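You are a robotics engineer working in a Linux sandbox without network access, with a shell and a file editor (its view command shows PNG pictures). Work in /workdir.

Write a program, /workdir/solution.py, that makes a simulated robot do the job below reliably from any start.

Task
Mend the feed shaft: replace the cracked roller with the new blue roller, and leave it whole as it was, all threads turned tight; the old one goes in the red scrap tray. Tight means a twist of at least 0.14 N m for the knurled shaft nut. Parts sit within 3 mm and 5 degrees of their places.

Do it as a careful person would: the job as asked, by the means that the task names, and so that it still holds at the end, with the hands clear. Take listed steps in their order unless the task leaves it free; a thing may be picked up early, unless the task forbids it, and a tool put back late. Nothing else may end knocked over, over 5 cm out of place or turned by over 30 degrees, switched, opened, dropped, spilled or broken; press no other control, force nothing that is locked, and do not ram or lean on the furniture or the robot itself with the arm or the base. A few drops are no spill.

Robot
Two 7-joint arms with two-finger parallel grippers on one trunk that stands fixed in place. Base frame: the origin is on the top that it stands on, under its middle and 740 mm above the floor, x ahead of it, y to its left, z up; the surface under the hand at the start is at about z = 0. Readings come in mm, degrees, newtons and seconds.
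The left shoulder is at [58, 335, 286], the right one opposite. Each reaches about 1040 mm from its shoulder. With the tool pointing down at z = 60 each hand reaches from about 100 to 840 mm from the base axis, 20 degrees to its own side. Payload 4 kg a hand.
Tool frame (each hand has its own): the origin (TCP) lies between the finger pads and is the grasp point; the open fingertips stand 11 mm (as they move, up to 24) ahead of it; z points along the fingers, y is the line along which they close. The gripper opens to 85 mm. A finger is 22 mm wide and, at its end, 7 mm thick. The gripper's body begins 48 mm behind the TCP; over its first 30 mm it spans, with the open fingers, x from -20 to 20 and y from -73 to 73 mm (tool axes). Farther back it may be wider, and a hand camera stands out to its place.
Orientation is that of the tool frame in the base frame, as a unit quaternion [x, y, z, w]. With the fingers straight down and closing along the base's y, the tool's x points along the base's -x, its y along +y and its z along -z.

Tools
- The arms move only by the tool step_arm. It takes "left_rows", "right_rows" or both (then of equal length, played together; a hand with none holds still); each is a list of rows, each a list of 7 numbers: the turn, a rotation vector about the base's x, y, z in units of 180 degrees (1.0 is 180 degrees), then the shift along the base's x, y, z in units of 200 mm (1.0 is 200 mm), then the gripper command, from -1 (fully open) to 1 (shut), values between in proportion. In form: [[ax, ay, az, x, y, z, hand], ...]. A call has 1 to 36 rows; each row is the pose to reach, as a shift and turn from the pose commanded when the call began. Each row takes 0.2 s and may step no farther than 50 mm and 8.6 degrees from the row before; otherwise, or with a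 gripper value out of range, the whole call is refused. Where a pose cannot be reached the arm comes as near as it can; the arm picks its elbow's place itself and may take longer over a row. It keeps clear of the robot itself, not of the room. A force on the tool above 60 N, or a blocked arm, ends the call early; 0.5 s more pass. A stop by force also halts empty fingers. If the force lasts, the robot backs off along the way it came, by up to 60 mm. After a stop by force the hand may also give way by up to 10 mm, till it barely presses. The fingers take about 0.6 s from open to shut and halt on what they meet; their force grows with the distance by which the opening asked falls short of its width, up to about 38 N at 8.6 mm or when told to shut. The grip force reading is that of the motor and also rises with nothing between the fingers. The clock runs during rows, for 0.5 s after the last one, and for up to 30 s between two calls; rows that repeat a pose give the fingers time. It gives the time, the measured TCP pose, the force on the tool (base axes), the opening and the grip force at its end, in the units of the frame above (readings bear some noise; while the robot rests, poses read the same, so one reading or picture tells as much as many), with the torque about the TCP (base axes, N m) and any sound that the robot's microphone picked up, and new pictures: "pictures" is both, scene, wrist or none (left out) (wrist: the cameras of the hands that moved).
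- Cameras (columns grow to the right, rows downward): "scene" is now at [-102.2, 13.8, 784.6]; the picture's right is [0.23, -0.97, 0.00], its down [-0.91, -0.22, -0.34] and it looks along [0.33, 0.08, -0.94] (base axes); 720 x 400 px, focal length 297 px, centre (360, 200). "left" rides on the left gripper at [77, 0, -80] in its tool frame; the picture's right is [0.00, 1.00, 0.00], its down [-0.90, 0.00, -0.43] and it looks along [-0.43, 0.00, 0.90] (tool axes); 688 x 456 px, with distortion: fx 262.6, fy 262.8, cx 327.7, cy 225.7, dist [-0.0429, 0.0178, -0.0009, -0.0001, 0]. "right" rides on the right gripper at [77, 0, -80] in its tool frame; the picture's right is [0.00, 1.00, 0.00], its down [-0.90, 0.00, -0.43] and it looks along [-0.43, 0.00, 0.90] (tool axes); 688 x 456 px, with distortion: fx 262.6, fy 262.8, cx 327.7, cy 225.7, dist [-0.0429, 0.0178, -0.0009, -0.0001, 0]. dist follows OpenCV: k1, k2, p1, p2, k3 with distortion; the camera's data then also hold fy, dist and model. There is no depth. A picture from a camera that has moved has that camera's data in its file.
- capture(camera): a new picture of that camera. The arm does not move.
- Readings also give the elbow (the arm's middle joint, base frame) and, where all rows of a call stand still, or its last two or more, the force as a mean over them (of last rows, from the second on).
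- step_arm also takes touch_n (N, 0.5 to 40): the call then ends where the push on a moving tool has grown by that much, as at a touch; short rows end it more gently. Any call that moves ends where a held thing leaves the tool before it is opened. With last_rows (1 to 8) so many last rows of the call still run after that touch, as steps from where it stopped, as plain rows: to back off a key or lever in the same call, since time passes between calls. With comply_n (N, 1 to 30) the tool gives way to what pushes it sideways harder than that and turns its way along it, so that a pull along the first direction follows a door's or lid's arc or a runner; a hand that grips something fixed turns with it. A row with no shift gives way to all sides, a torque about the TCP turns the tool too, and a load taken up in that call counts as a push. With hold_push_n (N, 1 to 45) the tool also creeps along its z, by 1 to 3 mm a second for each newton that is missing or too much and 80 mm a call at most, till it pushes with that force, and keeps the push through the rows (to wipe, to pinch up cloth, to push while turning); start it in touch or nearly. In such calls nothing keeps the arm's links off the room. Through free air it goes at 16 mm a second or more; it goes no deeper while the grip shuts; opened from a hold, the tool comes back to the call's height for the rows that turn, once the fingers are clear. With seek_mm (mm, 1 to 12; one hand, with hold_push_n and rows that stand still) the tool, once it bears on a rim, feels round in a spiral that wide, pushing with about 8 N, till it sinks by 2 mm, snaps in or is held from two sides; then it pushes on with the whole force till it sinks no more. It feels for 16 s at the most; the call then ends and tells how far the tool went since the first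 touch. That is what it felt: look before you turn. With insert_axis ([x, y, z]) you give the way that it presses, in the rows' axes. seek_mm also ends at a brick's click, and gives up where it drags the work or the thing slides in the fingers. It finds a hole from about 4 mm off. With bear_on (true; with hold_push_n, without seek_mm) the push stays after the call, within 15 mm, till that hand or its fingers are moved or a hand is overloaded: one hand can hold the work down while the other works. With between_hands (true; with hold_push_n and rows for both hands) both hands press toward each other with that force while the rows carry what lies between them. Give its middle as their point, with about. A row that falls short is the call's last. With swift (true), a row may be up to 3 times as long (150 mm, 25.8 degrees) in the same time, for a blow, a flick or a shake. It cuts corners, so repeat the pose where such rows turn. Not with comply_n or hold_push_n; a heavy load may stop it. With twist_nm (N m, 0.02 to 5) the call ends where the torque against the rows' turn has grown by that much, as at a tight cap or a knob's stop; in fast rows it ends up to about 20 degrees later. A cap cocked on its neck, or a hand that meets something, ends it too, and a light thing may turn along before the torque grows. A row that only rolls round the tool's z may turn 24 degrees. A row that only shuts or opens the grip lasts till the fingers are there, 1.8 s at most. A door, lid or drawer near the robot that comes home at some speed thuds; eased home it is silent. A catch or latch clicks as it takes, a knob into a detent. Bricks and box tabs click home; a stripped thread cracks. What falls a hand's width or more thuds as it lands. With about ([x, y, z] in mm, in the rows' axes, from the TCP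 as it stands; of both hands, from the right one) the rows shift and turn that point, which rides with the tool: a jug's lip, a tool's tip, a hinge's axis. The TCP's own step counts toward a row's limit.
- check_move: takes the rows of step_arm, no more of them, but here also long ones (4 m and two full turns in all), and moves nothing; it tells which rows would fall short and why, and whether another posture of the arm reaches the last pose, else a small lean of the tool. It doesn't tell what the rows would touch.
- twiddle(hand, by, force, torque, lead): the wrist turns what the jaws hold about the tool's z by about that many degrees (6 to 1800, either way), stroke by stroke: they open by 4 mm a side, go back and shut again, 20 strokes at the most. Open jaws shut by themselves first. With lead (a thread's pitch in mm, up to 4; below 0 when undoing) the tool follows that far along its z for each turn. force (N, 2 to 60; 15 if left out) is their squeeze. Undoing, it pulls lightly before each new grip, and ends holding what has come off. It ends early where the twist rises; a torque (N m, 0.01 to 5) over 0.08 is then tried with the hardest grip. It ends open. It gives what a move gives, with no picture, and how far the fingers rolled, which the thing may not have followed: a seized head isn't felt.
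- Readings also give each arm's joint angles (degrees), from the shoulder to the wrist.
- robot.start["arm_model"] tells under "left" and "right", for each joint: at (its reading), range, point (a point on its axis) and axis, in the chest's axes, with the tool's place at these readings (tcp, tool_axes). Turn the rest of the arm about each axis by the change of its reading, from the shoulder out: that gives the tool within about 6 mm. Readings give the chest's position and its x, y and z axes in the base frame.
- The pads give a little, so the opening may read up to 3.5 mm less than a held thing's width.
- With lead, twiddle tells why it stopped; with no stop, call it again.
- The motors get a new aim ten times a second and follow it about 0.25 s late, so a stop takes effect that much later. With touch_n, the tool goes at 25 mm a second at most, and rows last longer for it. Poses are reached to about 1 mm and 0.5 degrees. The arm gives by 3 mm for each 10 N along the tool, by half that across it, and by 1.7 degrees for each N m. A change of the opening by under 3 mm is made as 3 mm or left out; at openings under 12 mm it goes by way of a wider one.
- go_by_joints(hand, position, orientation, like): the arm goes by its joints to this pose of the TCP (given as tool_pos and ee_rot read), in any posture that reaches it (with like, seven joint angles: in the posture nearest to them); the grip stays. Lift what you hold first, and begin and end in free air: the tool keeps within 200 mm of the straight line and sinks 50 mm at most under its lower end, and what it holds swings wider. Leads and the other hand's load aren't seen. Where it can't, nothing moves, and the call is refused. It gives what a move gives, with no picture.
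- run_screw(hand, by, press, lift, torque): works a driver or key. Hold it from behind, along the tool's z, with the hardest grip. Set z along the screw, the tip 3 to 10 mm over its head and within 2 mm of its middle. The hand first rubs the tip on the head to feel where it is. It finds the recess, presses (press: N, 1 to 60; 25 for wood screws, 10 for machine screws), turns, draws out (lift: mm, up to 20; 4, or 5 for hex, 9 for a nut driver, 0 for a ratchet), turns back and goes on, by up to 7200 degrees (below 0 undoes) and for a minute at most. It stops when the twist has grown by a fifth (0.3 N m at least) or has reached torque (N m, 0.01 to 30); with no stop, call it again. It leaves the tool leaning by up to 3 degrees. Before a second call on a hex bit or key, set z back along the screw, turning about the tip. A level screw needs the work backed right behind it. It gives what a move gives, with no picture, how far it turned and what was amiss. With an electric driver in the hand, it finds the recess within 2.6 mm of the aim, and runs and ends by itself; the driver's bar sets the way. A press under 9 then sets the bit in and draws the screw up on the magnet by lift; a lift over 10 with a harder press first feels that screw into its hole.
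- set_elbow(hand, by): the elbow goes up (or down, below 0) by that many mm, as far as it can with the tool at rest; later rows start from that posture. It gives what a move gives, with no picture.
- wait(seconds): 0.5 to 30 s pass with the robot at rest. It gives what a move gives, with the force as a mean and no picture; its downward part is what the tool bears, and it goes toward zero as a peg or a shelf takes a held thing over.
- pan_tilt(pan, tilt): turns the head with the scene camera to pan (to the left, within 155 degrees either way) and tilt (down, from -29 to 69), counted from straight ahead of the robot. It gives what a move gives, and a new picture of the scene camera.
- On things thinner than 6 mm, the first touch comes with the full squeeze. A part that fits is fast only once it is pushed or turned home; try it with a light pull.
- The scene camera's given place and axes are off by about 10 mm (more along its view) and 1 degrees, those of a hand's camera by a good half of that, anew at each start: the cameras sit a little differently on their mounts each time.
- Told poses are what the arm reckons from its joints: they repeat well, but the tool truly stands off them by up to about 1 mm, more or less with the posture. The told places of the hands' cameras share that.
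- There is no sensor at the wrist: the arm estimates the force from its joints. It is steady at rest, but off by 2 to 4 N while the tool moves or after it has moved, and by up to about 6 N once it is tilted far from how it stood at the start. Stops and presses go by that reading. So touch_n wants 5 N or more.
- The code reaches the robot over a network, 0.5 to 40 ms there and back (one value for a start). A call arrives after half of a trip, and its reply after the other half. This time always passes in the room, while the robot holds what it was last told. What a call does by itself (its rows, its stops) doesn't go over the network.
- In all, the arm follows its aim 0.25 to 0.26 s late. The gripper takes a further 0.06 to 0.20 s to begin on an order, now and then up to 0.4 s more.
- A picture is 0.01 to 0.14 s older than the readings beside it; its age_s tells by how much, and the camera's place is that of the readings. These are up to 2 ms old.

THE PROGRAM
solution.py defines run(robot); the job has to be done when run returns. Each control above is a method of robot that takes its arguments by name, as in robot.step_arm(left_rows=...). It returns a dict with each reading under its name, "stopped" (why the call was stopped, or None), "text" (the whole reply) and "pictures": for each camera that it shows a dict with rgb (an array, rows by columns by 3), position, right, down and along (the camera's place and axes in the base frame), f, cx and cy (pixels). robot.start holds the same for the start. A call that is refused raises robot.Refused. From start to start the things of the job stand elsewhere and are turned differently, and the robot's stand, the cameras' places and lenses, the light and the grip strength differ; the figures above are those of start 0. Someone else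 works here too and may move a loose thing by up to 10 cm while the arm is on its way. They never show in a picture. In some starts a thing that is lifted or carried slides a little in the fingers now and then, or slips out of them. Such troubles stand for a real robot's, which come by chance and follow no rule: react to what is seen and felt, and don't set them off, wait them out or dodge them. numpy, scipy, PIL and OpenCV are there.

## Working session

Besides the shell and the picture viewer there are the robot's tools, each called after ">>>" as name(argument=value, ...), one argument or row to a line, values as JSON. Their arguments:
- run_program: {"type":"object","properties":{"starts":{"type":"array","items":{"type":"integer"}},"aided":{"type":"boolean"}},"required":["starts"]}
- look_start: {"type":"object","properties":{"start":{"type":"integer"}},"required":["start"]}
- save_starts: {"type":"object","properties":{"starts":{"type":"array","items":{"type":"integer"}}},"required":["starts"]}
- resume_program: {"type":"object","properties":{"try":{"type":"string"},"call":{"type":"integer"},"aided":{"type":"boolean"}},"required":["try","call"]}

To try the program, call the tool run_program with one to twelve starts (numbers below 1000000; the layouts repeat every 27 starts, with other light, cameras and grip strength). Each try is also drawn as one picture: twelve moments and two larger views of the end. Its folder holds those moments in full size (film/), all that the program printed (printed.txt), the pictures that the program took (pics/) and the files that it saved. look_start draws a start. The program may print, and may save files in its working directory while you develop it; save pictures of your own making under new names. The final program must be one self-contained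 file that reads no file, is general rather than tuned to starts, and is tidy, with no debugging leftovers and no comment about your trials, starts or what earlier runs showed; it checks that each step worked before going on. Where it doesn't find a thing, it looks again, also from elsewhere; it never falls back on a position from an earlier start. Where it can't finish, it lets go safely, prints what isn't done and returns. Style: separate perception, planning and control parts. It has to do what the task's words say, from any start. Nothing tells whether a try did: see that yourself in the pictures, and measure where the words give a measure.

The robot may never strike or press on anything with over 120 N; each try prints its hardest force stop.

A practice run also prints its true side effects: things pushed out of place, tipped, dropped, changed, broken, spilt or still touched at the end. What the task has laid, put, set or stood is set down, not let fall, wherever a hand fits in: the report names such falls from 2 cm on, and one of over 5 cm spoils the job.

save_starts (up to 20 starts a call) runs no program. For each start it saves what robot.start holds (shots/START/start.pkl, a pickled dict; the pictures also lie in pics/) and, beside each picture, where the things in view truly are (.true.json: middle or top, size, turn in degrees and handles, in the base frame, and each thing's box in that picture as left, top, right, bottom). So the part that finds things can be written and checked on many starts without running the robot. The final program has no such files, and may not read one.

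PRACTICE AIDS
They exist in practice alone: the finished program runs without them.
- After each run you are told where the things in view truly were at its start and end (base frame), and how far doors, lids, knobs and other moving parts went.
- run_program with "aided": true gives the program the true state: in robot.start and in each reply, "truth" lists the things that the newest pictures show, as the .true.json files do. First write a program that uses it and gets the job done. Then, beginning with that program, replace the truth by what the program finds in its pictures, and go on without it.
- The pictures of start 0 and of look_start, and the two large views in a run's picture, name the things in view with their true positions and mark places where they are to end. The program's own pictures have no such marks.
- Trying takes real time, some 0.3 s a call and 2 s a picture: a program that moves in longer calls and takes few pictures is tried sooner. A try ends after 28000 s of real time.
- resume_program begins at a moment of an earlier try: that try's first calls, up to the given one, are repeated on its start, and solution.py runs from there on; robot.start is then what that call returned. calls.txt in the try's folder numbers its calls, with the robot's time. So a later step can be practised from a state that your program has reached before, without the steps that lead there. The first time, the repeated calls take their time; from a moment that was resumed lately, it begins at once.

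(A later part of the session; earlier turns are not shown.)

```bash
cd /workdir && cat src/b_perception.py
```

```text
# ======================================================================================
# Perception: shapes of known size are fitted to the colours and edges of the pictures
# ======================================================================================

POOR_FIT, GOOD_FIT = 0.3, 0.45     # the least colour score for a thing that is expected there, and one that isn't
GROUNDS = {0.0: "table", TRAY_FLOOR: "red", PLATE[2]: "plate"}     # the colour of the floor at each height
MOUNT_SPREAD = np.array([4, 4, 6, 0.5, 0.5, 0.5])    # how far a hand's camera tends to be shifted and turned
SIGHT = 440.0                      # up to this distance a hand's camera makes out the smallest part


def ramp(x, zero, one):
    return np.clip((x - zero) / (one - zero), 0, 1)


def in_batches(function, rows):
    return np.concatenate([function(rows[i:i + 4000]) for i in range(0, len(rows), 4000)])


def maximise(score, start, spans, steps, rounds=3):
    """The best values and their score: a grid round the start, then finer grids round the best."""
    best, spans, steps = np.array(start, float), np.array(spans, float), np.array(steps, float)
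    for _ in range(rounds):
        counts = np.round(spans / steps)
        trials = best + grid(*(np.arange(-n, n + 1) for n in counts)) * steps
        scores = in_batches(score, trials)
        best, spans, steps = trials[scores.argmax()], np.minimum(spans, steps), steps / 3
    return best, scores.max()


class Camera:
    """A camera's place and lens."""

    def __init__(self, lens, position, axes):
        self.lens, self.position, self.axes = lens, position, axes

    @classmethod
    def of(cls, picture):
        axes = np.stack([picture["right"], picture["down"], picture["along"]], -1).astype(float)
        lens = {key: picture[key] for key in ("f", "fy", "cx", "cy", "dist") if key in picture}
        lens["size"] = np.array(picture["rgb"].shape[1::-1])
        return cls(lens, np.array(picture["position"], float), axes)

    def remounted(self, error):
        """The camera as it truly sits, given its mount's shift and turn in its own axes."""
        turn = Rotation.from_rotvec(error[3:], degrees=True).as_matrix()
        return Camera(self.lens, self.position + self.axes @ error[:3], self.axes @ turn)

    def project(self, points):
        p = (points - self.position) @ self.axes
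        x, y = np.clip(np.moveaxis(p[..., :2] / np.maximum(p[..., 2:], 1e-3), -1, 0), -3, 3)
        k1, k2, p1, p2, _ = self.lens.get("dist", np.zeros(5))
        r = x * x + y * y
        gain = 1 + k1 * r + k2 * r * r
        u = x * gain + 2 * p1 * x * y + p2 * (r + 2 * x * x)
        v = y * gain + 2 * p2 * x * y + p1 * (r + 2 * y * y)
        return np.stack([self.lens["f"] * u + self.lens["cx"],
                         self.lens.get("fy", self.lens["f"]) * v + self.lens["cy"]], -1)

    def frames(self, points, margin=2):
        """Whether the points lie within the picture."""
        pixels = self.project(points)
        return ((pixels > margin) & (pixels < self.lens["size"] - 1 - margin)).all(-1)


class View:
    """A picture. Colours are judged against the table's own, which takes out the light's tint."""

    def __init__(self, picture, camera, table_points, robot_balls):
        self.camera = camera
        self.rgb = cv2.GaussianBlur(picture["rgb"][..., :3].astype(np.float32), (0, 0), 0.8) + 4
        self.free = np.ones(self.rgb.shape[:2], np.float32)     # 0 where the robot itself is in the way
        for *centre, radius in robot_balls:
            depth = (centre - camera.position) @ camera.axes[:, 2]
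            if depth > 2 * radius:
                u, v = camera.project(np.array(centre))
                cv2.circle(self.free, (int(u), int(v)), int(radius * camera.lens["f"] / depth), 0, -1)
        shown = table_points[self.sample(self.free, table_points) > 0.99]
        colours = self.sample(self.rgb, shown) if len(shown) > 20 else self.rgb[self.free > 0]
        self.table_colour = np.median(colours, 0)
        self._maps = {}

    def sample(self, image, points):
        """The image's values at these points of the room; 0 outside the picture."""
        return self.sample_pixels(image, self.camera.project(points))

    @staticmethod
    def sample_pixels(image, pixels):
        flat = pixels.reshape(-1, 2).astype(np.float32)
        padded = np.resize(flat, (len(flat) // 1024 + 1, 1024, 2)) if len(flat) else np.zeros((1, 1, 2), np.float32)
        values = cv2.remap(image, padded, None, cv2.INTER_LINEAR).reshape(-1, *image.shape[2:])
        return values[:len(flat)].reshape(pixels.shape[:-1] + image.shape[2:])

    @cached_property
    def tones(self):
        """Redness, blueness and lightness beside the table's, as logarithms."""
        r, g, b = np.moveaxis(np.log(self.rgb / self.table_colour), -1, 0)
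        return cv2.GaussianBlur(r - g, (0, 0), 0.8), cv2.GaussianBlur(b - g, (0, 0), 0.8), g

    @cached_property
    def slopes(self):
        image = self.rgb / self.table_colour
        return cv2.Sobel(image, -1, 1, 0, scale=1 / 8), cv2.Sobel(image, -1, 0, 1, scale=1 / 8)

    def colour(self, name):
        """How much each pixel looks like this colour, from 0 to 1."""
        if name not in self._maps:
            red, blue, light = self.tones
            tests = {
                "table": [(red, -0.06, -0.03), (red, 0.2, 0.12), (blue, 0.12, 0.06), (blue, -0.25, -0.15),
                          (light, -1.6, -1.2)],
                "card": [(red, 0, -0.04), (red, -0.25, -0.18), (blue, 0.1, 0.15), (light, -0.6, -0.3)],
                "plate": [(red, -0.08, -0.14), (red, -0.5, -0.4), (blue, 0.15, 0.25), (light, 0.3, 0.1)],
                "red": [(red, 0.35, 0.55), (blue, -0.25, -0.1)],
                "blue": [(red, -0.28, -0.42), (blue, 0.25, 0.4)],
                "green": [(red, -0.22, -0.36), (blue, 0.25, 0.12)],
                "brass": [(red, -0.15, -0.05), (red, 0.55, 0.4), (blue, -0.14, -0.26)],
                "steel": [(blue - red, 0.12, 0.2), (red, -0.32, -0.24), (blue, 0, 0.06), (light, -1.1, -0.7)],
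                "grey": [(red, 0.45, 0.3), (red, -0.25, -0.15), (blue, 0.04, 0.1), (light, -1.5, -1.1)],
                "dark": [(light, -0.5, -0.9)],
                "black": [(red, -0.35, -0.25), (red, 0.3, 0.2), (blue, -0.35, -0.2), (light, -0.8, -1.2)],
            }[name]
            self._maps[name] = np.prod([ramp(*test) for test in tests], 0).astype(np.float32)
        return self._maps[name]

    def over_fingers(self, points, margin):
        """Whether the points show in the part of the picture that the hand itself never reaches into."""
        fingertips = np.argmin(self.free.min(1))
        return self.camera.frames(points, margin) & (self.camera.project(points)[..., 1] < fingertips - margin)

    def shows(self, name, points):
        return self.sample(self.colour(name), points)

    def blur_at(self, points):
        """How many mm an edge is blurred by, as far off as these points."""
        return max(2.0, 2 * np.linalg.norm(self.camera.position - points.mean(0)) / self.camera.lens["f"])

    def edge(self, points, tangents):
        """How strong an edge runs through each point in the given direction."""
        pixels = self.camera.project(points)
        along = unit(self.camera.project(points + 0.3 * tangents) - pixels)
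        across = sum(sign * self.sample_pixels(slope, pixels) * along[..., k:k + 1]
                     for sign, slope, k in zip((1, -1), self.slopes, (1, 0)))
        return np.sqrt(np.linalg.norm(across, axis=-1))


def circle(radius, z, start=0, end=360, count=20):
    """Points on an arc round the z axis."""
    return radius * heading(np.linspace(start, end, count, endpoint=end - start < 360)) + z * UP


def outline(size, out, z, count=9):
    """Points along the sides of a level rectangle, moved outward by `out`."""
    x, y = (np.linspace(8 - half, half - 8, count) for half in size[:2])
    return np.vstack([grid(x, [-size[1] - out, size[1] + out], z), grid([-size[0] - out, size[0] + out], y, z)])


def score_table(view, places, margin):
    inner, outer = (placed(places, outline(TABLE + out, 0, 0, 24)) for out in (-margin, margin))
    filling = placed(places, grid(np.linspace(-0.9, 0.9, 9) * TABLE[0], np.linspace(-0.85, 0.85, 5) * TABLE[1], 0))
    rim = (view.shows("table", inner) - view.shows("table", outer)) * view.sample(view.free, outer)
    return rim.mean(-1) + (view.shows("table", filling) - 0.5 * view.sample(view.free, filling)).mean(-1)


def score_shaft(view, xy):
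    """How well a green pulley, over a blue roller, on the grey plate, shows at each xy."""
    toward = view.camera.position[:2] - xy
    places = np.c_[xy, np.degrees(np.arctan2(toward[:, 1], toward[:, 0]))]
    pulley = np.vstack([circle(16.5, z, -70, 70, 7) for z in (161, 167)])
    roller = np.vstack([circle(15, z, -60, 60, 5) for z in (123, 130)])
    green, blue, plate = (view.shows(name, placed(places, points)).mean(-1) for name, points in
                          (("green", pulley), ("blue", roller), ("plate", circle(31, PLATE[2], -100, 100, 9))))
    return np.sqrt(green) * (blue + plate) / 2


def score_plate(view, places):
    inner, outer = (placed(places, outline(PLATE, out, PLATE[2] / 2)) for out in (-5, 5))
    return (view.shows("plate", inner) * (1 - view.shows("plate", outer))).mean(-1)


def score_tray(view, places):
    """How well the red stops at the tray's rim, as far as that is in the picture."""
    inner, outer, foot = (placed(places, outline(TRAY, *at)) for at in ((-4, TRAY[2]), (4, TRAY[2]), (4, 0)))
    free = view.sample(view.free, inner) * view.sample(view.free, outer)
    step = view.shows("red", inner) - np.minimum(view.shows("red", outer), view.shows("red", foot))
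    return (step * free).sum(-1) / np.maximum(free.sum(-1), 0.5 * free.shape[-1])


def score_leaflet(view, places, margin):
    """How well the card's face shows at each place, with the table beside its foot and its sides."""
    length = np.hypot(LEAFLET_LEAN, LEAFLET[2])

    def on_card(across_and_up):
        across, share = across_and_up[:, 0], across_and_up[:, 1] / length
        return placed(places, np.stack([across, share * LEAFLET_LEAN - LEAFLET[1], share * LEAFLET[2]], -1))

    def rim(out):
        across, up = np.linspace(-190, 190, 14), np.linspace(15, length - 15, 9)
        return on_card(np.vstack([grid(across, -out), grid([-LEAFLET[0] - out, LEAFLET[0] + out], up),
                                  grid(across[::2], length + out)]))

    inner, outer = rim(-margin), rim(margin)
    beside = view.shows("table", outer) + 0.5 * view.sample(view.free, outer) * (1 - view.shows("card", outer))
    return (view.shows("card", inner) * beside - view.shows("table", inner)).mean(-1)


def best_place(score, spots, yaws, spans, steps):
    """The best of the spots at any of the yaws, refined, and its score."""
    trials = np.array([(*spot[:2], yaw) for spot in spots for yaw in yaws]).reshape(-1, 3)
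    if len(trials) == 0:
        return None, 0.0
    return maximise(score, trials[in_batches(score, trials).argmax()], spans, steps)


def find_tray(view, world):
    spots = world.table_points(10, 30)
    spots = spots[view.shows("red", spots + 20 * UP) > 0.3]
    return best_place(lambda p: score_tray(view, p), spots, range(0, 180, 10), (9, 9, 9), (3, 3, 3))


def survey(views, world):
    """Fill in the table from all the wide views, and the things on it from the first. Tells whether they were found."""
    view, table = views[0], (250, 0, 0)
    for margin, spans, steps in ((40, (300, 420, 90), (50, 60, 6)), (20, (80, 80, 12), (16, 16, 2))):
        table = maximise(lambda p: sum(score_table(v, p, margin) for v in views), table, spans, steps, 2)[0]
    world.table = table
    shaft, shaft_fit = best_place(lambda p: score_shaft(view, p[:, :2]), world.table_points(6, 30), [0],
                                  (6, 6, 0), (2, 2, 1))
    tray, tray_fit = find_tray(view, world)
    spots = world.table_points(16, 50)
    leaflet, leaflet_fit = best_place(lambda p: score_leaflet(view, p, 16),
                                      spots[view.shows("card", spots + LEAFLET[2] / 2 * UP) > 0.3],
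                                      range(-180, 180, 6), (12, 12, 6), (6, 6, 2))
    if shaft_fit < 0.25 or min(tray_fit, leaflet_fit) < 0.4:
        return False
    world.shaft = maximise(lambda p: score_plate(view, p), shaft, (6, 6, 90), (3, 3, 6))[0]
    world.tray = tray
    world.leaflet = maximise(lambda p: score_leaflet(view, p, 6), leaflet, (16, 16, 4), (4, 4, 1))[0]
    world.table[2] += 180 * (abs(wrap(leaflet[2] - world.table[2])) > 90)
    world.rests = {part: world.on_shaft(part.seat) for part in STACK}
    return True


def glimpse_spare(view, world):
    """The xy of a lone bluish speck of a roller's size in a wide view; None if there is none."""
    spots = world.table_points(5, 30) + SPARE.height / 2 * UP
    speck = view.sample(ramp(view.tones[1], 0.1, 0.3), spots[:, None] + circle(9, 0, count=8)).mean(-1)
    scores = speck * view.shows("table", spots[:, None] + circle(30, 0)).mean(-1)
    order = np.flatnonzero(scores > 0.6)
    order = order[world.in_sight(view.camera.position, spots[order] + 10 * UP, HANDS)]
    return spots[order[scores[order].argmax()], :2] if len(order) else None


def refine_survey(views, world):
    """Correct the plate's turn and the places of the tray and the spare from the views of a hand's camera."""
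    world.shaft[2] = maximise(lambda p: sum(score_plate(v, p) for v in views), world.shaft, (0, 0, 12), (1, 1, 3))[0][2]
    fits = [maximise(lambda p: score_tray(view, p), world.tray, (18, 18, 6), (3, 3, 2), 2) for view in views]
    tray, fit = max(fits, key=lambda found: found[1])
    if fit > 0.7:
        world.tray = tray
    for view in sorted(views, key=lambda view: view.camera.position[2]):
        rest = find_part(view, world, SPARE)
        if rest and rest.lying is None:
            world.rests[SPARE] = rest
            break


def part_points(view, centres, axes, points):
    """A part's own points at each centre: x faces the camera, and z leaves the end that the camera sees."""
    toward = view.camera.position - centres
    up = axes * np.where((toward * axes).sum(-1, keepdims=True) < 0, -1, 1)
    front = unit(toward - up * (toward * up).sum(-1, keepdims=True))
    return centres[:, None] + points @ np.stack([front, np.cross(up, front), up], -2)


def score_colours(view, part, centres, axes=UP):
    """How well the part's colour fills its shape at each centre, and stops at its outline and its bore."""
    radius, half = part.diameter / 2, part.height / 2
    margin = view.blur_at(centres)

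    def sample(points, shade=False):
        points = part_points(view, centres, axes, points)
        free, shown = view.sample(view.free, points), view.shows(part.colour, points)
        return free * (np.maximum(shown, view.shows("dark", points)) if shade else shown), free

    def share(points, shade=False):
        shown, free = sample(points, shade)
        return shown.sum(-1) / np.maximum(free.sum(-1), 0.6 * len(points))

    face = circle((max(part.hub, BORE) + radius) / 2, half, count=12)
    side = np.vstack([circle(radius, z * half, -55, 55, 5) for z in (-0.6, 0, 0.6)])
    if part.colour == "steel" and np.all(axes == UP):       # its side only mirrors the table
        side = face
    body = 0.7 * np.maximum(share(face), share(side)) + 0.3 * share(np.vstack([face, side]), shade=True)
    ends = np.minimum(*(sample(circle(radius + margin, z * (half + margin / 2), count=16))[0] for z in (1, -1)))
    flanks = sample(grid(0, [-radius - margin, radius + margin], np.array([-0.6, 0, 0.6]) * half))[0]
    bore = 0 if part.colour in ("black", "steel") else share(circle(BORE / 3, half, count=4))
    return body - np.c_[ends, flanks].mean(-1) - 0.4 * bore


def score_edges(view, part, centres, axes=UP):
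    """How strong the edges of the part's bore, hub, rim, foot and flanks are at each centre."""
    radius, half = part.diameter / 2 - 0.5, part.height / 2

    def strength(points, tangents):
        at, ahead = (part_points(view, centres, axes, p) for p in (points, points + tangents))
        return (view.edge(at, ahead - at) * view.sample(view.free, at)).mean(-1)

    def ring(r, z, *arc):
        points = circle(r, z, *arc)
        return strength(points, np.cross(UP, points) / r)

    found = [ring(BORE, half), ring(radius, half), ring(radius, -half, -70, 70, 9) / 2,
             strength(grid(0, [-radius, radius], np.linspace(-0.7, 0.7, 4) * half), UP) / 2]
    return sum(found) + (ring(part.hub, half) if part.hub else 0)


def fit_part(view, part, centre, span, axis=UP, beneath=()):
    """The part's centre within `span` of a guess, and how well its colours fit. Parts beneath it help to place it."""
    def at(xy, z):
        return np.c_[xy, np.full(len(xy), z)]

    def colours(xy):
        return score_colours(view, part, at(xy, centre[2]), axis)

    def all_colours(xy):
        lower = [score_colours(view, known, at(xy, known.seat + known.height / 2)) for known in beneath]
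        return np.mean([colours(xy), *lower], 0)

    def edges(xy):
        return score_edges(view, part, at(xy, centre[2]), axis)

    xy = maximise(lambda p: (2 + len(beneath) / 2) * all_colours(p) + edges(p), centre[:2], (span, span), (1.2, 1.2), 1)[0]
    reach = 3 if beneath else 2
    xy = maximise(lambda p: 0.3 * colours(p) + edges(p), xy, (reach, reach), (0.5, 0.5))[0]
    return np.r_[xy, centre[2]], colours(xy[None])[0]


def score_outline(view, part, centres, axes, ground):
    """Along how much of its outline the part stands out from a ground of this colour, at each centre."""
    def on_ground(out):
        radius, half = part.diameter / 2 + out, part.height / 2 + out
        points = np.vstack([circle(radius, half, 100, 260, 9), circle(radius, -half, -80, 80, 9),
                            grid(0, [-radius, radius], np.array([-0.7, 0, 0.7]) * half)])
        return view.shows(ground, part_points(view, centres, axes, points))

    margin = view.blur_at(centres)
    return (on_ground(margin) * (1 - on_ground(-margin))).mean(-1)


def likely_spots(view, world, part, near):
    """Open spots in the picture, within a move's length of `near` if given, that have some of the part's colour."""
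    spots = world.table_points(4, -20)
    if near is not None:
        spots = spots[np.linalg.norm(spots[:, :2] - near, axis=-1) < 140]
    spots = spots[np.linalg.norm(spots - view.camera.position, axis=-1) < 1.2 * SIGHT]
    spots = spots[view.over_fingers(spots, 10) & view.over_fingers(spots + part.height * UP, 10)]
    spots = spots + world.floor(spots)[:, None] * UP
    glimpse = view.shows(part.colour, spots[:, None] + circle(part.diameter / 3, part.height * 0.8, count=6))
    spots = spots[(glimpse.sum(-1) > 1) & (world.distance(spots + 12 * UP, (part, "plate", *HANDS)) > 3)]
    return spots[world.in_sight(view.camera.position, spots + 10 * UP, (part, *HANDS))]


def find_part(view, world, part, near=None):
    """Where the part stands or lies, near a place or anywhere in the picture; None if it does not show."""
    spots, guesses = likely_spots(view, world, part, near), []
    for floor in np.unique(spots[:, 2]):
        for lying in [None, *range(0, 180, 15)]:
            rest = Rest(np.zeros(2), floor, lying)
            centres = spots[spots[:, 2] == floor] * [1, 1, 0] + rest.centre(part)
            scores = in_batches(lambda c: score_colours(view, part, c, rest.axis())
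                                + score_outline(view, part, c, rest.axis(), GROUNDS[floor]), centres)
            guesses.append((scores.max() + 0.3 * (lying is None), replace(rest, xy=centres[scores.argmax(), :2])))
    best, best_score = None, 0.0
    for _, guess in sorted(guesses, key=lambda pair: -pair[0])[:4]:
        rest, fit = refit(view, part, guess, 4)
        centre = rest.centre(part)[None]
        outline = score_outline(view, part, centre, rest.axis(), GROUNDS[rest.floor])[0]
        edges = score_edges(view, part, centre, rest.axis())[0]
        if (fit > GOOD_FIT and outline + 0.2 * edges > 0.7 and fit + outline + edges > best_score
                and not is_known_thing(view, world, part, rest)):
            best, best_score = rest, fit + outline + edges
    return best


def is_known_thing(view, world, part, rest):
    """Whether what looks like the part at this rest is, for a good share, a thing that is known to show there."""
    eye = view.camera.position
    points = np.vstack([circle(part.diameter / 3, z * part.height / 3, count=6) for z in (-1, 1)])
    rays = part_points(view, rest.centre(part)[None], rest.axis(), points)[0] - eye
    on_floor = eye + rays * (rest.floor - eye[2]) / rays[:, 2:]
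    ground = {TRAY_FLOOR: "tray", PLATE[2]: "plate"}.get(rest.floor)
    return world.in_sight(eye, on_floor, (part, ground, *HANDS)).mean() < 0.7


def refit(view, part, rest, span):
    """The part's rest as this picture shows it, within `span` of the given one, and how well it fits."""
    centre, fit = fit_part(view, part, rest.centre(part), span, rest.axis())
    lying = rest.lying
    if lying is not None:
        def score(trials):
            centres, axes = np.c_[trials[:, :2], np.full(len(trials), centre[2])], heading(trials[:, 2])
            return score_colours(view, part, centres, axes) + score_edges(view, part, centres, axes)

        *xy, lying = maximise(score, (*centre[:2], lying), (1.5, 1.5, 9), (0.75, 0.75, 3), 2)[0]
        centre = np.array(xy)
    return Rest(centre[:2], rest.floor, lying, rest.on_shaft), fit


def is_bare(view, points):
    """Whether the picture shows nothing but the table at these points, leaving out hidden ones."""
    free = view.sample(view.free, points)
    return ((1 - view.shows("table", points)) * free).sum() <= 0.06 * len(points)


def fit_mount(views, world, part):
    """How a hand's camera sits off its told place, from several views of a part; and the part's xy.

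    Each view is fitted by itself. The error of the mount is what brings them to agree; if no
    likely error does, even with a stray view left out, the answer is None.
    """
    told, rest = [view.camera for view in views], world.rests[part]
    centre, values = rest.centre(part), np.zeros(9)

    def misfit(v, sightings):
        pixels = [camera.remounted(v[:6]).project(centre + v[6:]) - seen for camera, seen in sightings]
        return np.r_[np.ravel(pixels) / 0.7, v[:6] / MOUNT_SPREAD, v[8] / 0.7]

    for span, fewest in ((16, 3), (3, 4)):
        sightings = []
        for view, camera in zip(views, told):
            view.camera = camera.remounted(values[:6])
            found, fit = fit_part(view, part, centre + values[6:], span, rest.axis(), world.beneath(part))
            if fit > POOR_FIT / 2:
                sightings.append((camera, view.camera.project(found)))
        fits = [(least_squares(misfit, values, args=(chosen,)), len(views) - count)
                for count in range(fewest, len(sightings) + 1) for chosen in combinations(sightings, count)]
        cost, values = min(((fit.cost + 8 * strays, fit.x) for fit, strays in fits),
                           key=lambda pair: pair[0], default=(np.inf, None))
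        if cost > 20:
            return None
    for view, camera in zip(views, told):
        view.camera = camera.remounted(values[:6])
    return values[:6], centre[:2] + values[6:8]


def find_shaft_top(view, world):
    """The xy of the nut over the pulley, within 50 mm of where the survey has it; None if they do not show."""
    centre, fit = fit_part(view, NUT, world.rests[NUT].centre(NUT), 50, beneath=world.beneath(NUT))
    return centre[:2] if fit > POOR_FIT else None


def find_on_shaft(view, world, part):
    """The height of the part's underside, if it shows in its seat or caught near the shaft's end; else None."""
    def score(height):
        centre, fit = fit_part(view, part, world.on_shaft(height).centre(part), 1)
        return (fit + score_edges(view, part, centre[None])[0]) * (fit > 0.2)

    best, height = max((score(z), z) for z in (part.seat, THREAD_START if part is NUT else SHAFT_SHOULDER))
    return height if best > 1.35 else None


def fit_held(view, hold, pose):
    """How far from where it should be the held part shows, across the camera's line of sight."""
    centre = hold.base(pose) + hold.part.height / 2 * UP
    across = unit(np.cross(heading(pose[3] + 90), centre - view.camera.position))

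    def score(offsets):
        centres = centre + offsets * across
        return score_edges(view, hold.part, centres) + score_colours(view, hold.part, centres) / 2

    return maximise(score, [0], [10], [0.4], 2)[0][0]


def in_view(view, world, points, skip=()):
    """Whether the points are in the picture, near enough, and hidden by no finger or known thing."""
    return (view.over_fingers(points, 15) & (np.linalg.norm(points - view.camera.position, axis=-1) < SIGHT)
            & world.in_sight(view.camera.position, points, (*HANDS, *skip)))


def has_gone(view, world, part):
    """Whether the view shows bare table where a part should be."""
    points = world.rests[part].centre(part) + circle(part.diameter / 4, part.height / 4, count=12)
    return in_view(view, world, points, (part, "tray")).all() and view.shows("table", points).mean() > 0.85


def tray_has_moved(view, world):
    """Whether the view shows bare table where some of the tray should be."""
    points = placed(world.tray, outline(TRAY, -9, TRAY[2] - 4))
    return (view.shows("table", points) * in_view(view, world, points, ("tray",))).mean() > 0.15
```

```bash
cd /workdir && cat src/c_planning.py
```

```text
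# ======================================================================================
# Planning: which hand, from which side, by which way
# ======================================================================================

AZIMUTHS = np.arange(-180.0, 180.0, 10.0)
TRAVEL = SHAFT_TOP + 46             # the grip point's height on its way from place to place
HOVER = 48.0                        # how far over a part the hand stops to look
LEAST_ROOM, AMPLE_ROOM = 2.0, 25.0  # in mm to things, in degrees to joint limits
RELAY_COST = 18.0                   # of setting a part down on the way
SWITCH_COST = 8.0                   # of changing hands
FAILED_COST = 100.0                 # of trying a pose again that has not worked


@dataclass
class Approach:
    """A hand's way down to where a part rests or is to rest. At the nut, its wrist can roll by `stroke` either way."""
    hand: str
    hold: Hold
    rest: Rest
    poses: np.ndarray
    cost: float
    stroke: float = 0.0

    @property
    def azimuth(self):
        return self.poses[-1, 3]


def cost_of(room):
    return np.where(room < LEAST_ROOM, np.inf, 100 / (np.clip(room, 0, AMPLE_ROOM) + 2))


def other(hand):
    return HANDS[1 - HANDS.index(hand)]


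def between(start, end, count):
    """Poses on the straight way from each start to each end, the start left out."""
    share = np.arange(1, count + 1)[:, None] / count
    return start[..., None, :] + share * (end - start)[..., None, :]


def tilts_at_shaft(part):
    """Low on the shaft the hand has to lean, for the shaft to pass beside its palm."""
    return (0,) if part is NUT else (30,) if part.seat < ROLLER.seat else (0, 20)


class Planner:
    """Chooses among poses by the room that they leave. It moves nothing."""

    def __init__(self, world):
        self.world = world
        self.failed = []        # (hand, pose) that turned out not to work
        self.taken = []         # spots of the table that turned out not to be bare

    def balls(self, hand, poses, opening):
        """The centres and radii of balls that cover the hand and arm at each pose."""
        linkage = self.world.linkages[hand]
        _, elbow, wrist, _ = linkage.solve(poses)
        tcp, axes = tool_frames(poses)
        shape = np.vstack(hand_balls(opening))
        links = [elbow + share * (wrist - elbow) for share in (0, 1 / 3, 2 / 3)] + [0.7 * elbow + 0.3 * linkage.shoulder]
        centres = tcp[..., None, :] + shape[:, :3] @ np.swapaxes(axes, -1, -2)
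        return np.concatenate([centres, np.stack(links, -2)], -2), np.r_[shape[:, 3], [55] * len(links)]

    def room(self, hand, poses, opening, skip=()):
        """The least room round the arm, over the table or to a joint limit, at each pose."""
        centres, radii = self.balls(hand, poses, opening)
        body = len(hand_balls(opening)[0])
        return np.minimum.reduce([(self.world.distance(centres, (hand, *skip)) - radii).min(-1),
                                  (centres[..., :body, 2] - radii[:body]).min(-1),
                                  self.world.linkages[hand].solve(poses)[3]])

    def approaches(self, hand, hold, rest):
        """All workable ways down to a rest with this hold."""
        part, skip = hold.part, self._touchable(hand, hold.part, rest)
        azimuths = AZIMUTHS if rest.lying is None else rest.lying - hold.lying + np.array([0, 180])
        ends = np.array([hold.pose(rest.xy, rest.floor, azimuth) for azimuth in azimuths])
        found = []
        for slant in {0.0, 0.0 if rest.on_shaft else np.clip(np.tan(np.radians(hold.tilt)), -0.6, 0.6)}:
            rise = np.minimum([TRAVEL, 150, 110, 80, HOVER, 12, 0], TRAVEL - ends[0, 2])
            poses = np.repeat(ends[:, None], len(rise), 1)
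            poses[..., :3] += rise[:, None] * UP + slant * np.maximum(rise - 12, 0)[:, None] * heading(poses[..., 3])
            room, stroke = self.room(hand, poses, hold.opening, skip).min(-1), np.zeros(len(ends))
            costs = cost_of(room) + abs(slant) + abs(hold.tilt) / part.height
            if part is NUT and rest.on_shaft:
                costs, stroke = self._strokes(room)
            costs = costs + self.distrust(hand, ends)
            found += [Approach(hand, hold, rest, way, cost, roll) for way, cost, roll
                      in zip(self.world.linkages[hand].unwound(poses), costs, stroke) if np.isfinite(cost)]
        return found

    def room_along(self, way):
        return self.room(way.hand, way.poses, way.hold.opening, self._touchable(way.hand, way.hold.part, way.rest)).min()

    @staticmethod
    def _touchable(hand, part, rest):
        """What the hand may come close to at this rest. The other arm will make way."""
        return (other(hand), part) + ("shaft",) * rest.on_shaft + ("plate",) * bool(rest.floor >= PLATE[2])

    @staticmethod
    def _strokes(room):
        """For each azimuth, the cost and the reach of the best stroke about it."""
        reaches = np.array([2, 3, 4, 5, 6, 7])
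        costs = np.array([2 * cost_of(np.min([np.roll(room, k) for k in range(-n, n + 1)], 0)) + 60 / n
                          - np.min([np.roll(room, k) for k in range(-n, n + 1)], 0) / 100 for n in reaches])
        return costs.min(0) - 12, reaches[costs.argmin(0)] * (AZIMUTHS[1] - AZIMUTHS[0])

    def distrust(self, hand, poses):
        """What each pose costs for being like those that have not worked."""
        costs = np.zeros(len(poses))
        for bad in (pose for side, pose in self.failed if side == hand):
            near = np.linalg.norm(poses[:, :3] - bad[:3], axis=-1) < 12
            unlike = np.hypot(wrap(poses[:, 3] - bad[3]), poses[:, 4] - bad[4])
            costs += near * np.interp(unlike, [12, 20, 70], [FAILED_COST, 20, 3])
        return costs

    def holds(self, part, rest):
        """The holds with which a part can be taken from its rest."""
        if rest.lying is not None:
            return [Hold.level(part, tilt, lying) for lying in (0, 90) for tilt in (0, 20, 30, 45, -25, -45, -55)]
        return [Hold.usual(part, tilt) for tilt in (tilts_at_shaft(part) if rest.on_shaft else (0, 20, 30, -25, -45))]

    def placings(self, hand, hold, goal):
        """The ways to put a part, held so, in the tray or on the shaft."""
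        if hold.lying is not None:
            return []
        if goal == "tray":
            return self.approaches(hand, hold, Rest(self.world.tray[:2], TRAY_FLOOR))
        if goal == "shaft" and hold.sure and hold.tilt in tilts_at_shaft(hold.part):
            return self.approaches(hand, hold, self.world.on_shaft(hold.part.seat))
        return []

    def pickup(self, part, goal, hand_in_use, azimuths):
        """The best way to take a part that is to go to the goal; None if there is none."""
        rest, best, least = self.world.rests[part], None, np.inf
        for hand in HANDS:
            for hold in self.holds(part, rest):
                picks = self.approaches(hand, hold, rest)
                puts = self.placings(hand, hold, goal) if picks else []
                for pick in picks:
                    onward = min((put.cost + abs(put.azimuth - pick.azimuth) / 90 for put in puts), default=np.inf)
                    cost = (pick.cost + abs(pick.azimuth - azimuths[hand]) / 200 + SWITCH_COST * (hand != hand_in_use)
                            + min(onward, RELAY_COST) + RELAY_COST * (hold.lying is not None and not hold.can_right))
                    if cost < least:
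                        best, least = pick, cost
        return best

    def putdown(self, hand, hold, goal, pose):
        """The best way to put a held part at its goal or, failing that, on a spot from which it can get there."""
        if hold.lying is not None:
            upright = self.putdown(hand, hold.righted(), goal, pose) if hold.can_right else None
            return upright or self._laying(hand, hold, pose)
        puts = [put for put in self.placings(hand, hold, goal) if put.cost < FAILED_COST]
        if puts:
            return min(puts, key=lambda put: put.cost + abs(put.azimuth - pose[3]) / 90)
        part = hold.part
        final = [put for side in HANDS for tilt in tilts_at_shaft(part)
                 for put in self.placings(side, Hold.usual(part, tilt), "tray" if part is CRACKED else "shaft")]
        final = min(final, key=lambda put: put.cost + SWITCH_COST * (put.hand != hand), default=None)

        def onward(rest):
            picks = self.approaches(final.hand, final.hold, rest) if final else []
            return min((pick.cost + abs(pick.azimuth - final.azimuth) / 90 for pick in picks), default=100)

        return self._parking(hand, hold, pose, [None], onward)

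    def _laying(self, hand, hold, pose):
        """The best way to lay a lying part down where it can be taken again and stood up."""
        holds = [Hold.level(hold.part, tilt, 0) for tilt in (30, -55)]

        def onward(rest):
            return min((pick.cost for again in holds for pick in self.approaches(hand, again, rest)), default=100)

        return self._parking(hand, hold, pose, range(0, 180, 30), onward)

    def _parking(self, hand, hold, pose, lyings, onward):
        """The best way down to a spot of the table, counting the cost of getting onward from there."""
        best, least = None, np.inf
        for spot, spot_cost in self.parking_spots(hold.part, pose):
            for rest in (Rest(spot, lying=lying) for lying in lyings):
                puts = self.approaches(hand, hold, rest)
                rest_cost = spot_cost + onward(rest) if puts else np.inf
                for put in puts:
                    cost = rest_cost + put.cost + abs(put.azimuth - pose[3]) / 90
                    if cost < least:
                        best, least = put, cost
        return best

    def parking_spots(self, part, pose):
        """A spread of open spots of the table, each with a cost for being hemmed in or far off."""
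        world = self.world
        spots = world.table_points(15, 70)
        openness = np.min([world.distance(spots + z * UP, (part, *HANDS)) for z in (10, 100, 200)], 0)
        for xy in self.taken + [rest.xy for known, rest in world.rests.items() if known is SPARE]:
            openness = np.minimum(openness, np.linalg.norm(spots[:, :2] - xy, axis=-1) - 45)
        costs = (0.4 * np.maximum(60 - openness, 0) + 0.05 * np.maximum(150 - world.inside_table(spots), 0)
                 + (np.linalg.norm(spots[:, :2] - world.shaft[:2], axis=-1)
                    + np.linalg.norm(spots[:, :2] - pose[:2], axis=-1)) / 70)
        chosen = []
        for i in np.argsort(costs):
            if openness[i] > 25 and all(np.linalg.norm(spots[i, :2] - spot) > 50 for spot, _ in chosen):
                chosen.append((spots[i, :2], costs[i]))
                if len(chosen) == 14:
                    break
        return chosen

    def first_hand(self):
        """The hand that can do the most of the job."""
        world = self.world
        sites = [(NUT, world.rests[NUT]), (CRACKED, world.rests[CRACKED]), (CRACKED, Rest(world.tray[:2], TRAY_FLOOR))]
        sites += [(part, Rest(xy)) for part, xy in world.last_seen.items()]

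        def cost(hand):
            return sum(min([25] + [way.cost for hold in self.holds(part, rest) for way in self.approaches(hand, hold, rest)])
                       for part, rest in sites)

        return min(HANDS, key=cost)

    def route(self, hand, start, end, opening):
        """The poses to go through, in free air, from one pose to another; None if no way is found."""
        high = [np.r_[pose[:2], max(pose[2], LEAFLET[2] + 40), pose[3:]] for pose in (start, end)]
        for stops in ([start, end], [start, *high, end]):
            legs = [self._leg(hand, a, b, opening) for a, b in zip(stops, stops[1:])]
            if all(legs):
                return sum(legs, [])
        return None

    def _leg(self, hand, start, end, opening):
        """A route with one corner at the most."""
        def room(paths):
            rooms = in_batches(lambda poses: self.room(hand, poses, opening), paths.reshape(-1, 5))
            return rooms.reshape(paths.shape[:-1]).min(-1)

        wanted = min(room(np.array([start, end])) - 2, 14)
        if room(between(start, end, 24)) >= wanted:
            return [end]
        middle, offsets = (start + end) / 2, np.arange(-210, 211, 70)
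        places = grid(middle[0] + offsets, middle[1] + offsets, [TRAVEL + 10, 330, 430])
        vias = np.array([(*place, azimuth, tilt) for place in np.vstack([places, start[:3] + 90 * UP, end[:3] + 90 * UP])
                         for azimuth in (start[3], middle[3], end[3]) for tilt in {0, middle[4]}])
        vias = vias[self.room(hand, vias, opening) >= wanted]
        if len(vias) == 0:
            return None
        rooms = np.minimum(room(between(start, vias, 12)), room(between(vias, end, 12)))
        lengths = np.linalg.norm(vias - start, axis=-1) + np.linalg.norm(vias - end, axis=-1)
        best = (np.minimum(rooms, 14) - lengths / 200).argmax()
        return [vias[best], end] if rooms[best] >= min(wanted, LEAST_ROOM) else None

    def _usable(self, hand, poses):
        """Those of the poses that leave an open hand good room and have not failed before."""
        return poses[(self.room(hand, poses, 85, (other(hand),)) > 16) & (self.distrust(hand, poses) < FAILED_COST / 4)]

    def retreats(self, hand, pose, busy_poses):
        """Poses, the best first, that take an idle arm out of the other's way; none if it is clear of it."""
        busy, busy_radii = self.balls(other(hand), busy_poses, 45)
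        linkage = self.world.linkages[hand]
        swing, radius, z = grid(np.arange(-165, 166, 15), (230, 300, 380, 460), (330, 430)).T
        places = linkage.shoulder * [1, 1, 0] + radius[:, None] * heading(swing) + z[:, None] * UP
        roll = np.clip(pose[3] - linkage.solve(pose)[0][0], -110, 110)
        poses = np.vstack([pose, self._usable(hand, np.c_[places, swing + roll, 0 * z])])
        gaps = []
        for candidate in poses:
            centres, radii = self.balls(hand, candidate, 85)
            gaps.append((np.linalg.norm(busy[..., None, :] - centres, axis=-1) - busy_radii[:, None] - radii).min())
        merit = (np.minimum(gaps, 200) - np.linalg.norm(poses - pose, axis=-1) / 15
                 + np.minimum(self.world.inside_table(poses[:, :3]), 0) / 5)
        return [] if gaps[0] > 90 else [poses[i] for i in np.argsort(-merit)[:8] if gaps[i] > gaps[0] + 20]

    def viewpoints(self, hand, camera_at, target, azimuth, count):
        """Poses, as unlike as can be, from which the hand's camera has a point in good view."""
        dx, dy, dz, turn, tilt = grid((-45, 0, 45), (-45, 0, 45), (45, 80, 130), np.arange(-75, 76, 25), (0, 25)).T
        poses = self.world.linkages[hand].unwound(np.c_[target + np.c_[dx, dy, dz], azimuth + turn, tilt])
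        poses = self._usable(hand, poses[np.abs(poses[:, 3] - azimuth) < 90])
        good, looks = [], []
        for pose in poses:
            camera = camera_at(pose)
            u, v = camera.project(target) / camera.lens["size"]
            if 0.25 < u < 0.75 and 0.15 < v < 0.52:
                good.append(pose)
                looks.append(np.r_[(target - camera.position) @ camera.axes, 70 * heading(pose[3]), 2 * pose[4]])
        chosen = [int(np.linalg.norm(np.array(good) - np.r_[target + 45 * UP, azimuth, 0], axis=-1).argmin())] if good else []
        while 0 < len(chosen) < min(count, len(good)):
            gaps = np.linalg.norm(np.array(looks)[:, None] - np.array(looks)[chosen], axis=-1).min(-1)
            chosen.append(int(gaps.argmax()))
        return sorted((good[i] for i in chosen), key=lambda pose: pose[3])

    def lookout(self, hand, camera_at, pose, points, weights):
        """The pose from which the hand's camera sees the most of these points of the table, and their weight."""
        places = self.world.table_points(70, 40)
        places = places[np.argsort(np.linalg.norm(places - points[weights.argmax()], axis=-1))[:40]]
        poses = np.array([(*place[:2], TRAVEL + 30, azimuth, 0) for place in places for azimuth in AZIMUTHS[::4]])
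        poses = self._usable(hand, self.world.linkages[hand].unwound(poses))
        shown = []
        for candidate in poses:
            camera = camera_at(candidate)
            shown.append(camera.frames(points, 25) & (camera.project(points)[:, 1] < 0.6 * camera.lens["size"][1])
                         & (np.linalg.norm(points - camera.position, axis=-1) < SIGHT))
        best, most, merit = None, 0.0, 0.0
        for i in np.argsort([-weights[mask].sum() for mask in shown])[:24]:
            seen = weights[shown[i]][self.world.in_sight(camera_at(poses[i]).position, points[shown[i]], HANDS)].sum()
            if seen / (1 + np.linalg.norm(poses[i] - pose) / 1000) > merit:
                best, most, merit = poses[i], seen, seen / (1 + np.linalg.norm(poses[i] - pose) / 1000)
        return best, most
```

```bash
cd /workdir && cat src/d_control.py
```

```text
# ======================================================================================
# Control: one arm's moves, grip and camera
# ======================================================================================

ROW_TURN, ROW_ROLL = 7.2, 21.0      # degrees in one row: any turn, and a pure roll of the wrist
CALL_ROWS = 30


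class Setback(Exception):
    """A step did not work out, but can be tried again."""


class Slip(Setback):
    """The held part has left the fingers."""


class Unfinished(Exception):
    """The job cannot be finished."""


class Arm:
    """Moves a hand through poses, keeping track of the pose that the robot was last told."""

    def __init__(self, robot, hand, world):
        self.robot, self.hand, self.world = robot, hand, world
        self.opening = 85.0     # as told; 0 is shut
        self.hold = None
        self.mount = None       # the error of its camera's mount, once measured
        self._note(robot.start)
        self._adopt_reading()
        camera = Camera.of(robot.start["pictures"][hand])
        self._camera = Camera(camera.lens, (camera.position - self.tcp) @ self.axes, self.axes.T @ camera.axes)

    @property
    def pose(self):
        """The pose as told."""
        return self.world.linkages[self.hand].unwound(pose_of(self.tcp, self.axes), self._reading("joint angles")[6])

    @property
    def measured(self):
        """The pose as read."""
        pose = pose_of(self.read_tcp, self.read_axes)
        pose[3] = self.pose[3] + wrap(pose[3] - self.pose[3])
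        return pose

    @property
    def twist(self):
        """The torque on the hand about the vertical, in N m."""
        return self._reading("moment")[2]

    def grips(self, width):
        return -5 < self.width - width < 2.5

    def move(self, poses, step=40.0, touch=None):
        """Go straight through the poses, `step` a row. Tells whether a touch of that force ended it."""
        path = [self.pose]
        for pose in np.reshape(poses, (-1, 5)):
            change = pose - path[-1]
            count = max(np.linalg.norm(change[:3]) / step, np.linalg.norm(change[3:]) / ROW_TURN, 1)
            path += list(between(path[-1], pose, int(np.ceil(count))))
        path = np.array(path[1:] + path[-1:] * (step > 10))
        for first in range(0, len(path), CALL_ROWS):
            start = self.tcp
            if self._play(*tool_frames(path[first:first + CALL_ROWS]), **({"touch_n": touch} if touch else {})):
                if touch is None:
                    raise Setback(f"the {self.hand} arm was stopped on its way")
                if np.linalg.norm((path[-1] - path[0])[:2]) < 0.1 and np.linalg.norm((self.tcp - start)[:2]) < 4:
                    self.tcp, self.axes = np.r_[tool_frames(path[-1])[0][:2], self.tcp[2]], tool_frames(path[-1])[1]
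                return True
        if np.linalg.norm(self.read_tcp - self.tcp) > 12:
            self._adopt_reading()
            raise Setback(f"the {self.hand} arm fell short")
        return False

    def shift(self, by, step, touch=None):
        return self.move(self.pose + np.r_[by, 0, 0], step, touch)

    def settle(self, pose):
        """Go to a pose in free air, and make up for what the readings say is missing."""
        self.move(pose, step=15)
        for _ in range(2):
            if np.linalg.norm((self.measured - pose)[:2]) > 0.8:
                self._adopt_reading()
                self.move(pose, step=5)

    def resync(self):
        """In free air: take the readings as the pose told, if the two have drifted apart."""
        error = np.abs(self.measured - self.pose)
        if error[:3].max() > 1.6 or error[3:].max() > 1.2 or abs(self.read_axes[2, 1] - self.axes[2, 1]) > 0.02:
            self._adopt_reading()

    def jaws(self, opening):
        self.opening = opening
        self._play(self.tcp[None], self.axes[None])

    def roll(self, by, rise, opening):
        """Set the jaws, then roll the wrist, rising a little."""
        share = np.linspace(0, 1, int(np.ceil(abs(by) / ROW_ROLL)) + 1)[int(opening == self.opening):, None]
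        self.opening, up = opening, -self.axes[:, 2]
        axes = Rotation.from_rotvec(share * by * up, degrees=True).as_matrix() @ self.axes
        if self._play(self.tcp + share * rise * up, axes):
            raise Setback(f"the {self.hand} wrist was stopped")

    def seek(self, width):
        """Feel round, pressing down. Tells whether the held part sank; if not, the hand has to be lifted clear."""
        height = self.read_tcp[2]
        stopped = self._play(np.tile(self.tcp, (3, 1)), np.tile(self.axes, (3, 1, 1)),
                             hold_push_n=8, seek_mm=width, insert_axis=[0, 0, -1])
        self._adopt_reading()
        return stopped or self.read_tcp[2] < height - 20

    def wobble(self):
        """Rock the held part about its underside while pressing lightly, to work it over an edge."""
        phase = np.radians(45 * np.arange(17))
        turns = np.stack([1.5 * np.cos(phase), 1.5 * np.sin(phase), 6 * np.sin(phase / 2)], -1)
        turns = Rotation.from_rotvec(np.vstack([turns, np.zeros(3)]), degrees=True).as_matrix()
        pivot = self.hold.base(self.pose)
        self._play(pivot + turns @ (self.tcp - pivot) - 2.5 * UP, turns @ self.axes)

    def can_follow(self, poses):
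        """Whether the robot reckons that the hand can go through these poses."""
        path = [self.pose]
        for pose in poses:
            path += list(between(path[-1], pose, int(np.linalg.norm((pose - path[-1])[3:]) / 45) + 1))
        reply = self.robot.check_move(**{f"{self.hand}_rows": self._rows(*tool_frames(path[1:]))})
        return "would fall short" not in reply["text"]

    def camera_at(self, pose):
        tcp, axes = tool_frames(pose)
        return Camera(self._camera.lens, tcp + axes @ self._camera.position, axes @ self._camera.axes)

    def look(self):
        picture = self.robot.capture(camera=self.hand)["pictures"][self.hand]
        camera = Camera.of(picture) if self.mount is None else Camera.of(picture).remounted(self.mount)
        fingers = hand_balls(self.width)[1]
        fingers[:, :3] = self.read_tcp + fingers[:, :3] @ self.read_axes.T
        return View(picture, camera, self.world.open_table(camera, self.hand), fingers)

    def _reading(self, name):
        return np.array(self._reply[f"{self.hand}_{name}"], float)

    def _note(self, reply):
        self._reply = reply
        self.read_tcp = self._reading("tool_pos")
        self.read_axes = Rotation.from_quat(self._reading("ee_rot")).as_matrix()
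        self.width = float(self._reading("grip_width"))
        self.world.arms[self.hand] = (self._reading("elbow"), self.read_tcp, self.read_axes)

    def _adopt_reading(self):
        self.tcp, self.axes = self.read_tcp, self.read_axes

    def _rows(self, tcps, axes):
        turns = Rotation.from_matrix(axes @ self.axes.T).as_rotvec(degrees=True)
        for i in range(1, len(turns)):
            if np.linalg.norm(turns[i] - turns[i - 1]) > 180:
                turns[i] -= 360 * unit(turns[i])
        return np.c_[turns / 180, (tcps - self.tcp) / 200, np.full(len(tcps), 1 - 2 * self.opening / 85)].tolist()

    def _play(self, tcps, axes, **options):
        """One call of step_arm. Tells whether it was stopped early."""
        self._note(self.robot.step_arm(**{f"{self.hand}_rows": self._rows(tcps, axes)}, **options))
        self.tcp, self.axes = tcps[-1], axes[-1]
        stopped = self._reply["stopped"]
        if stopped:
            self._adopt_reading()
        if self.hold and (not self.grips(self.hold.width) or "left the tool" in (stopped or "")):
            part, self.hold = self.hold.part, None
            self.world.last_seen[part] = self.measured[:2]
            raise Slip(f"the {part.name} has slipped from the fingers")
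        return bool(stopped)
```

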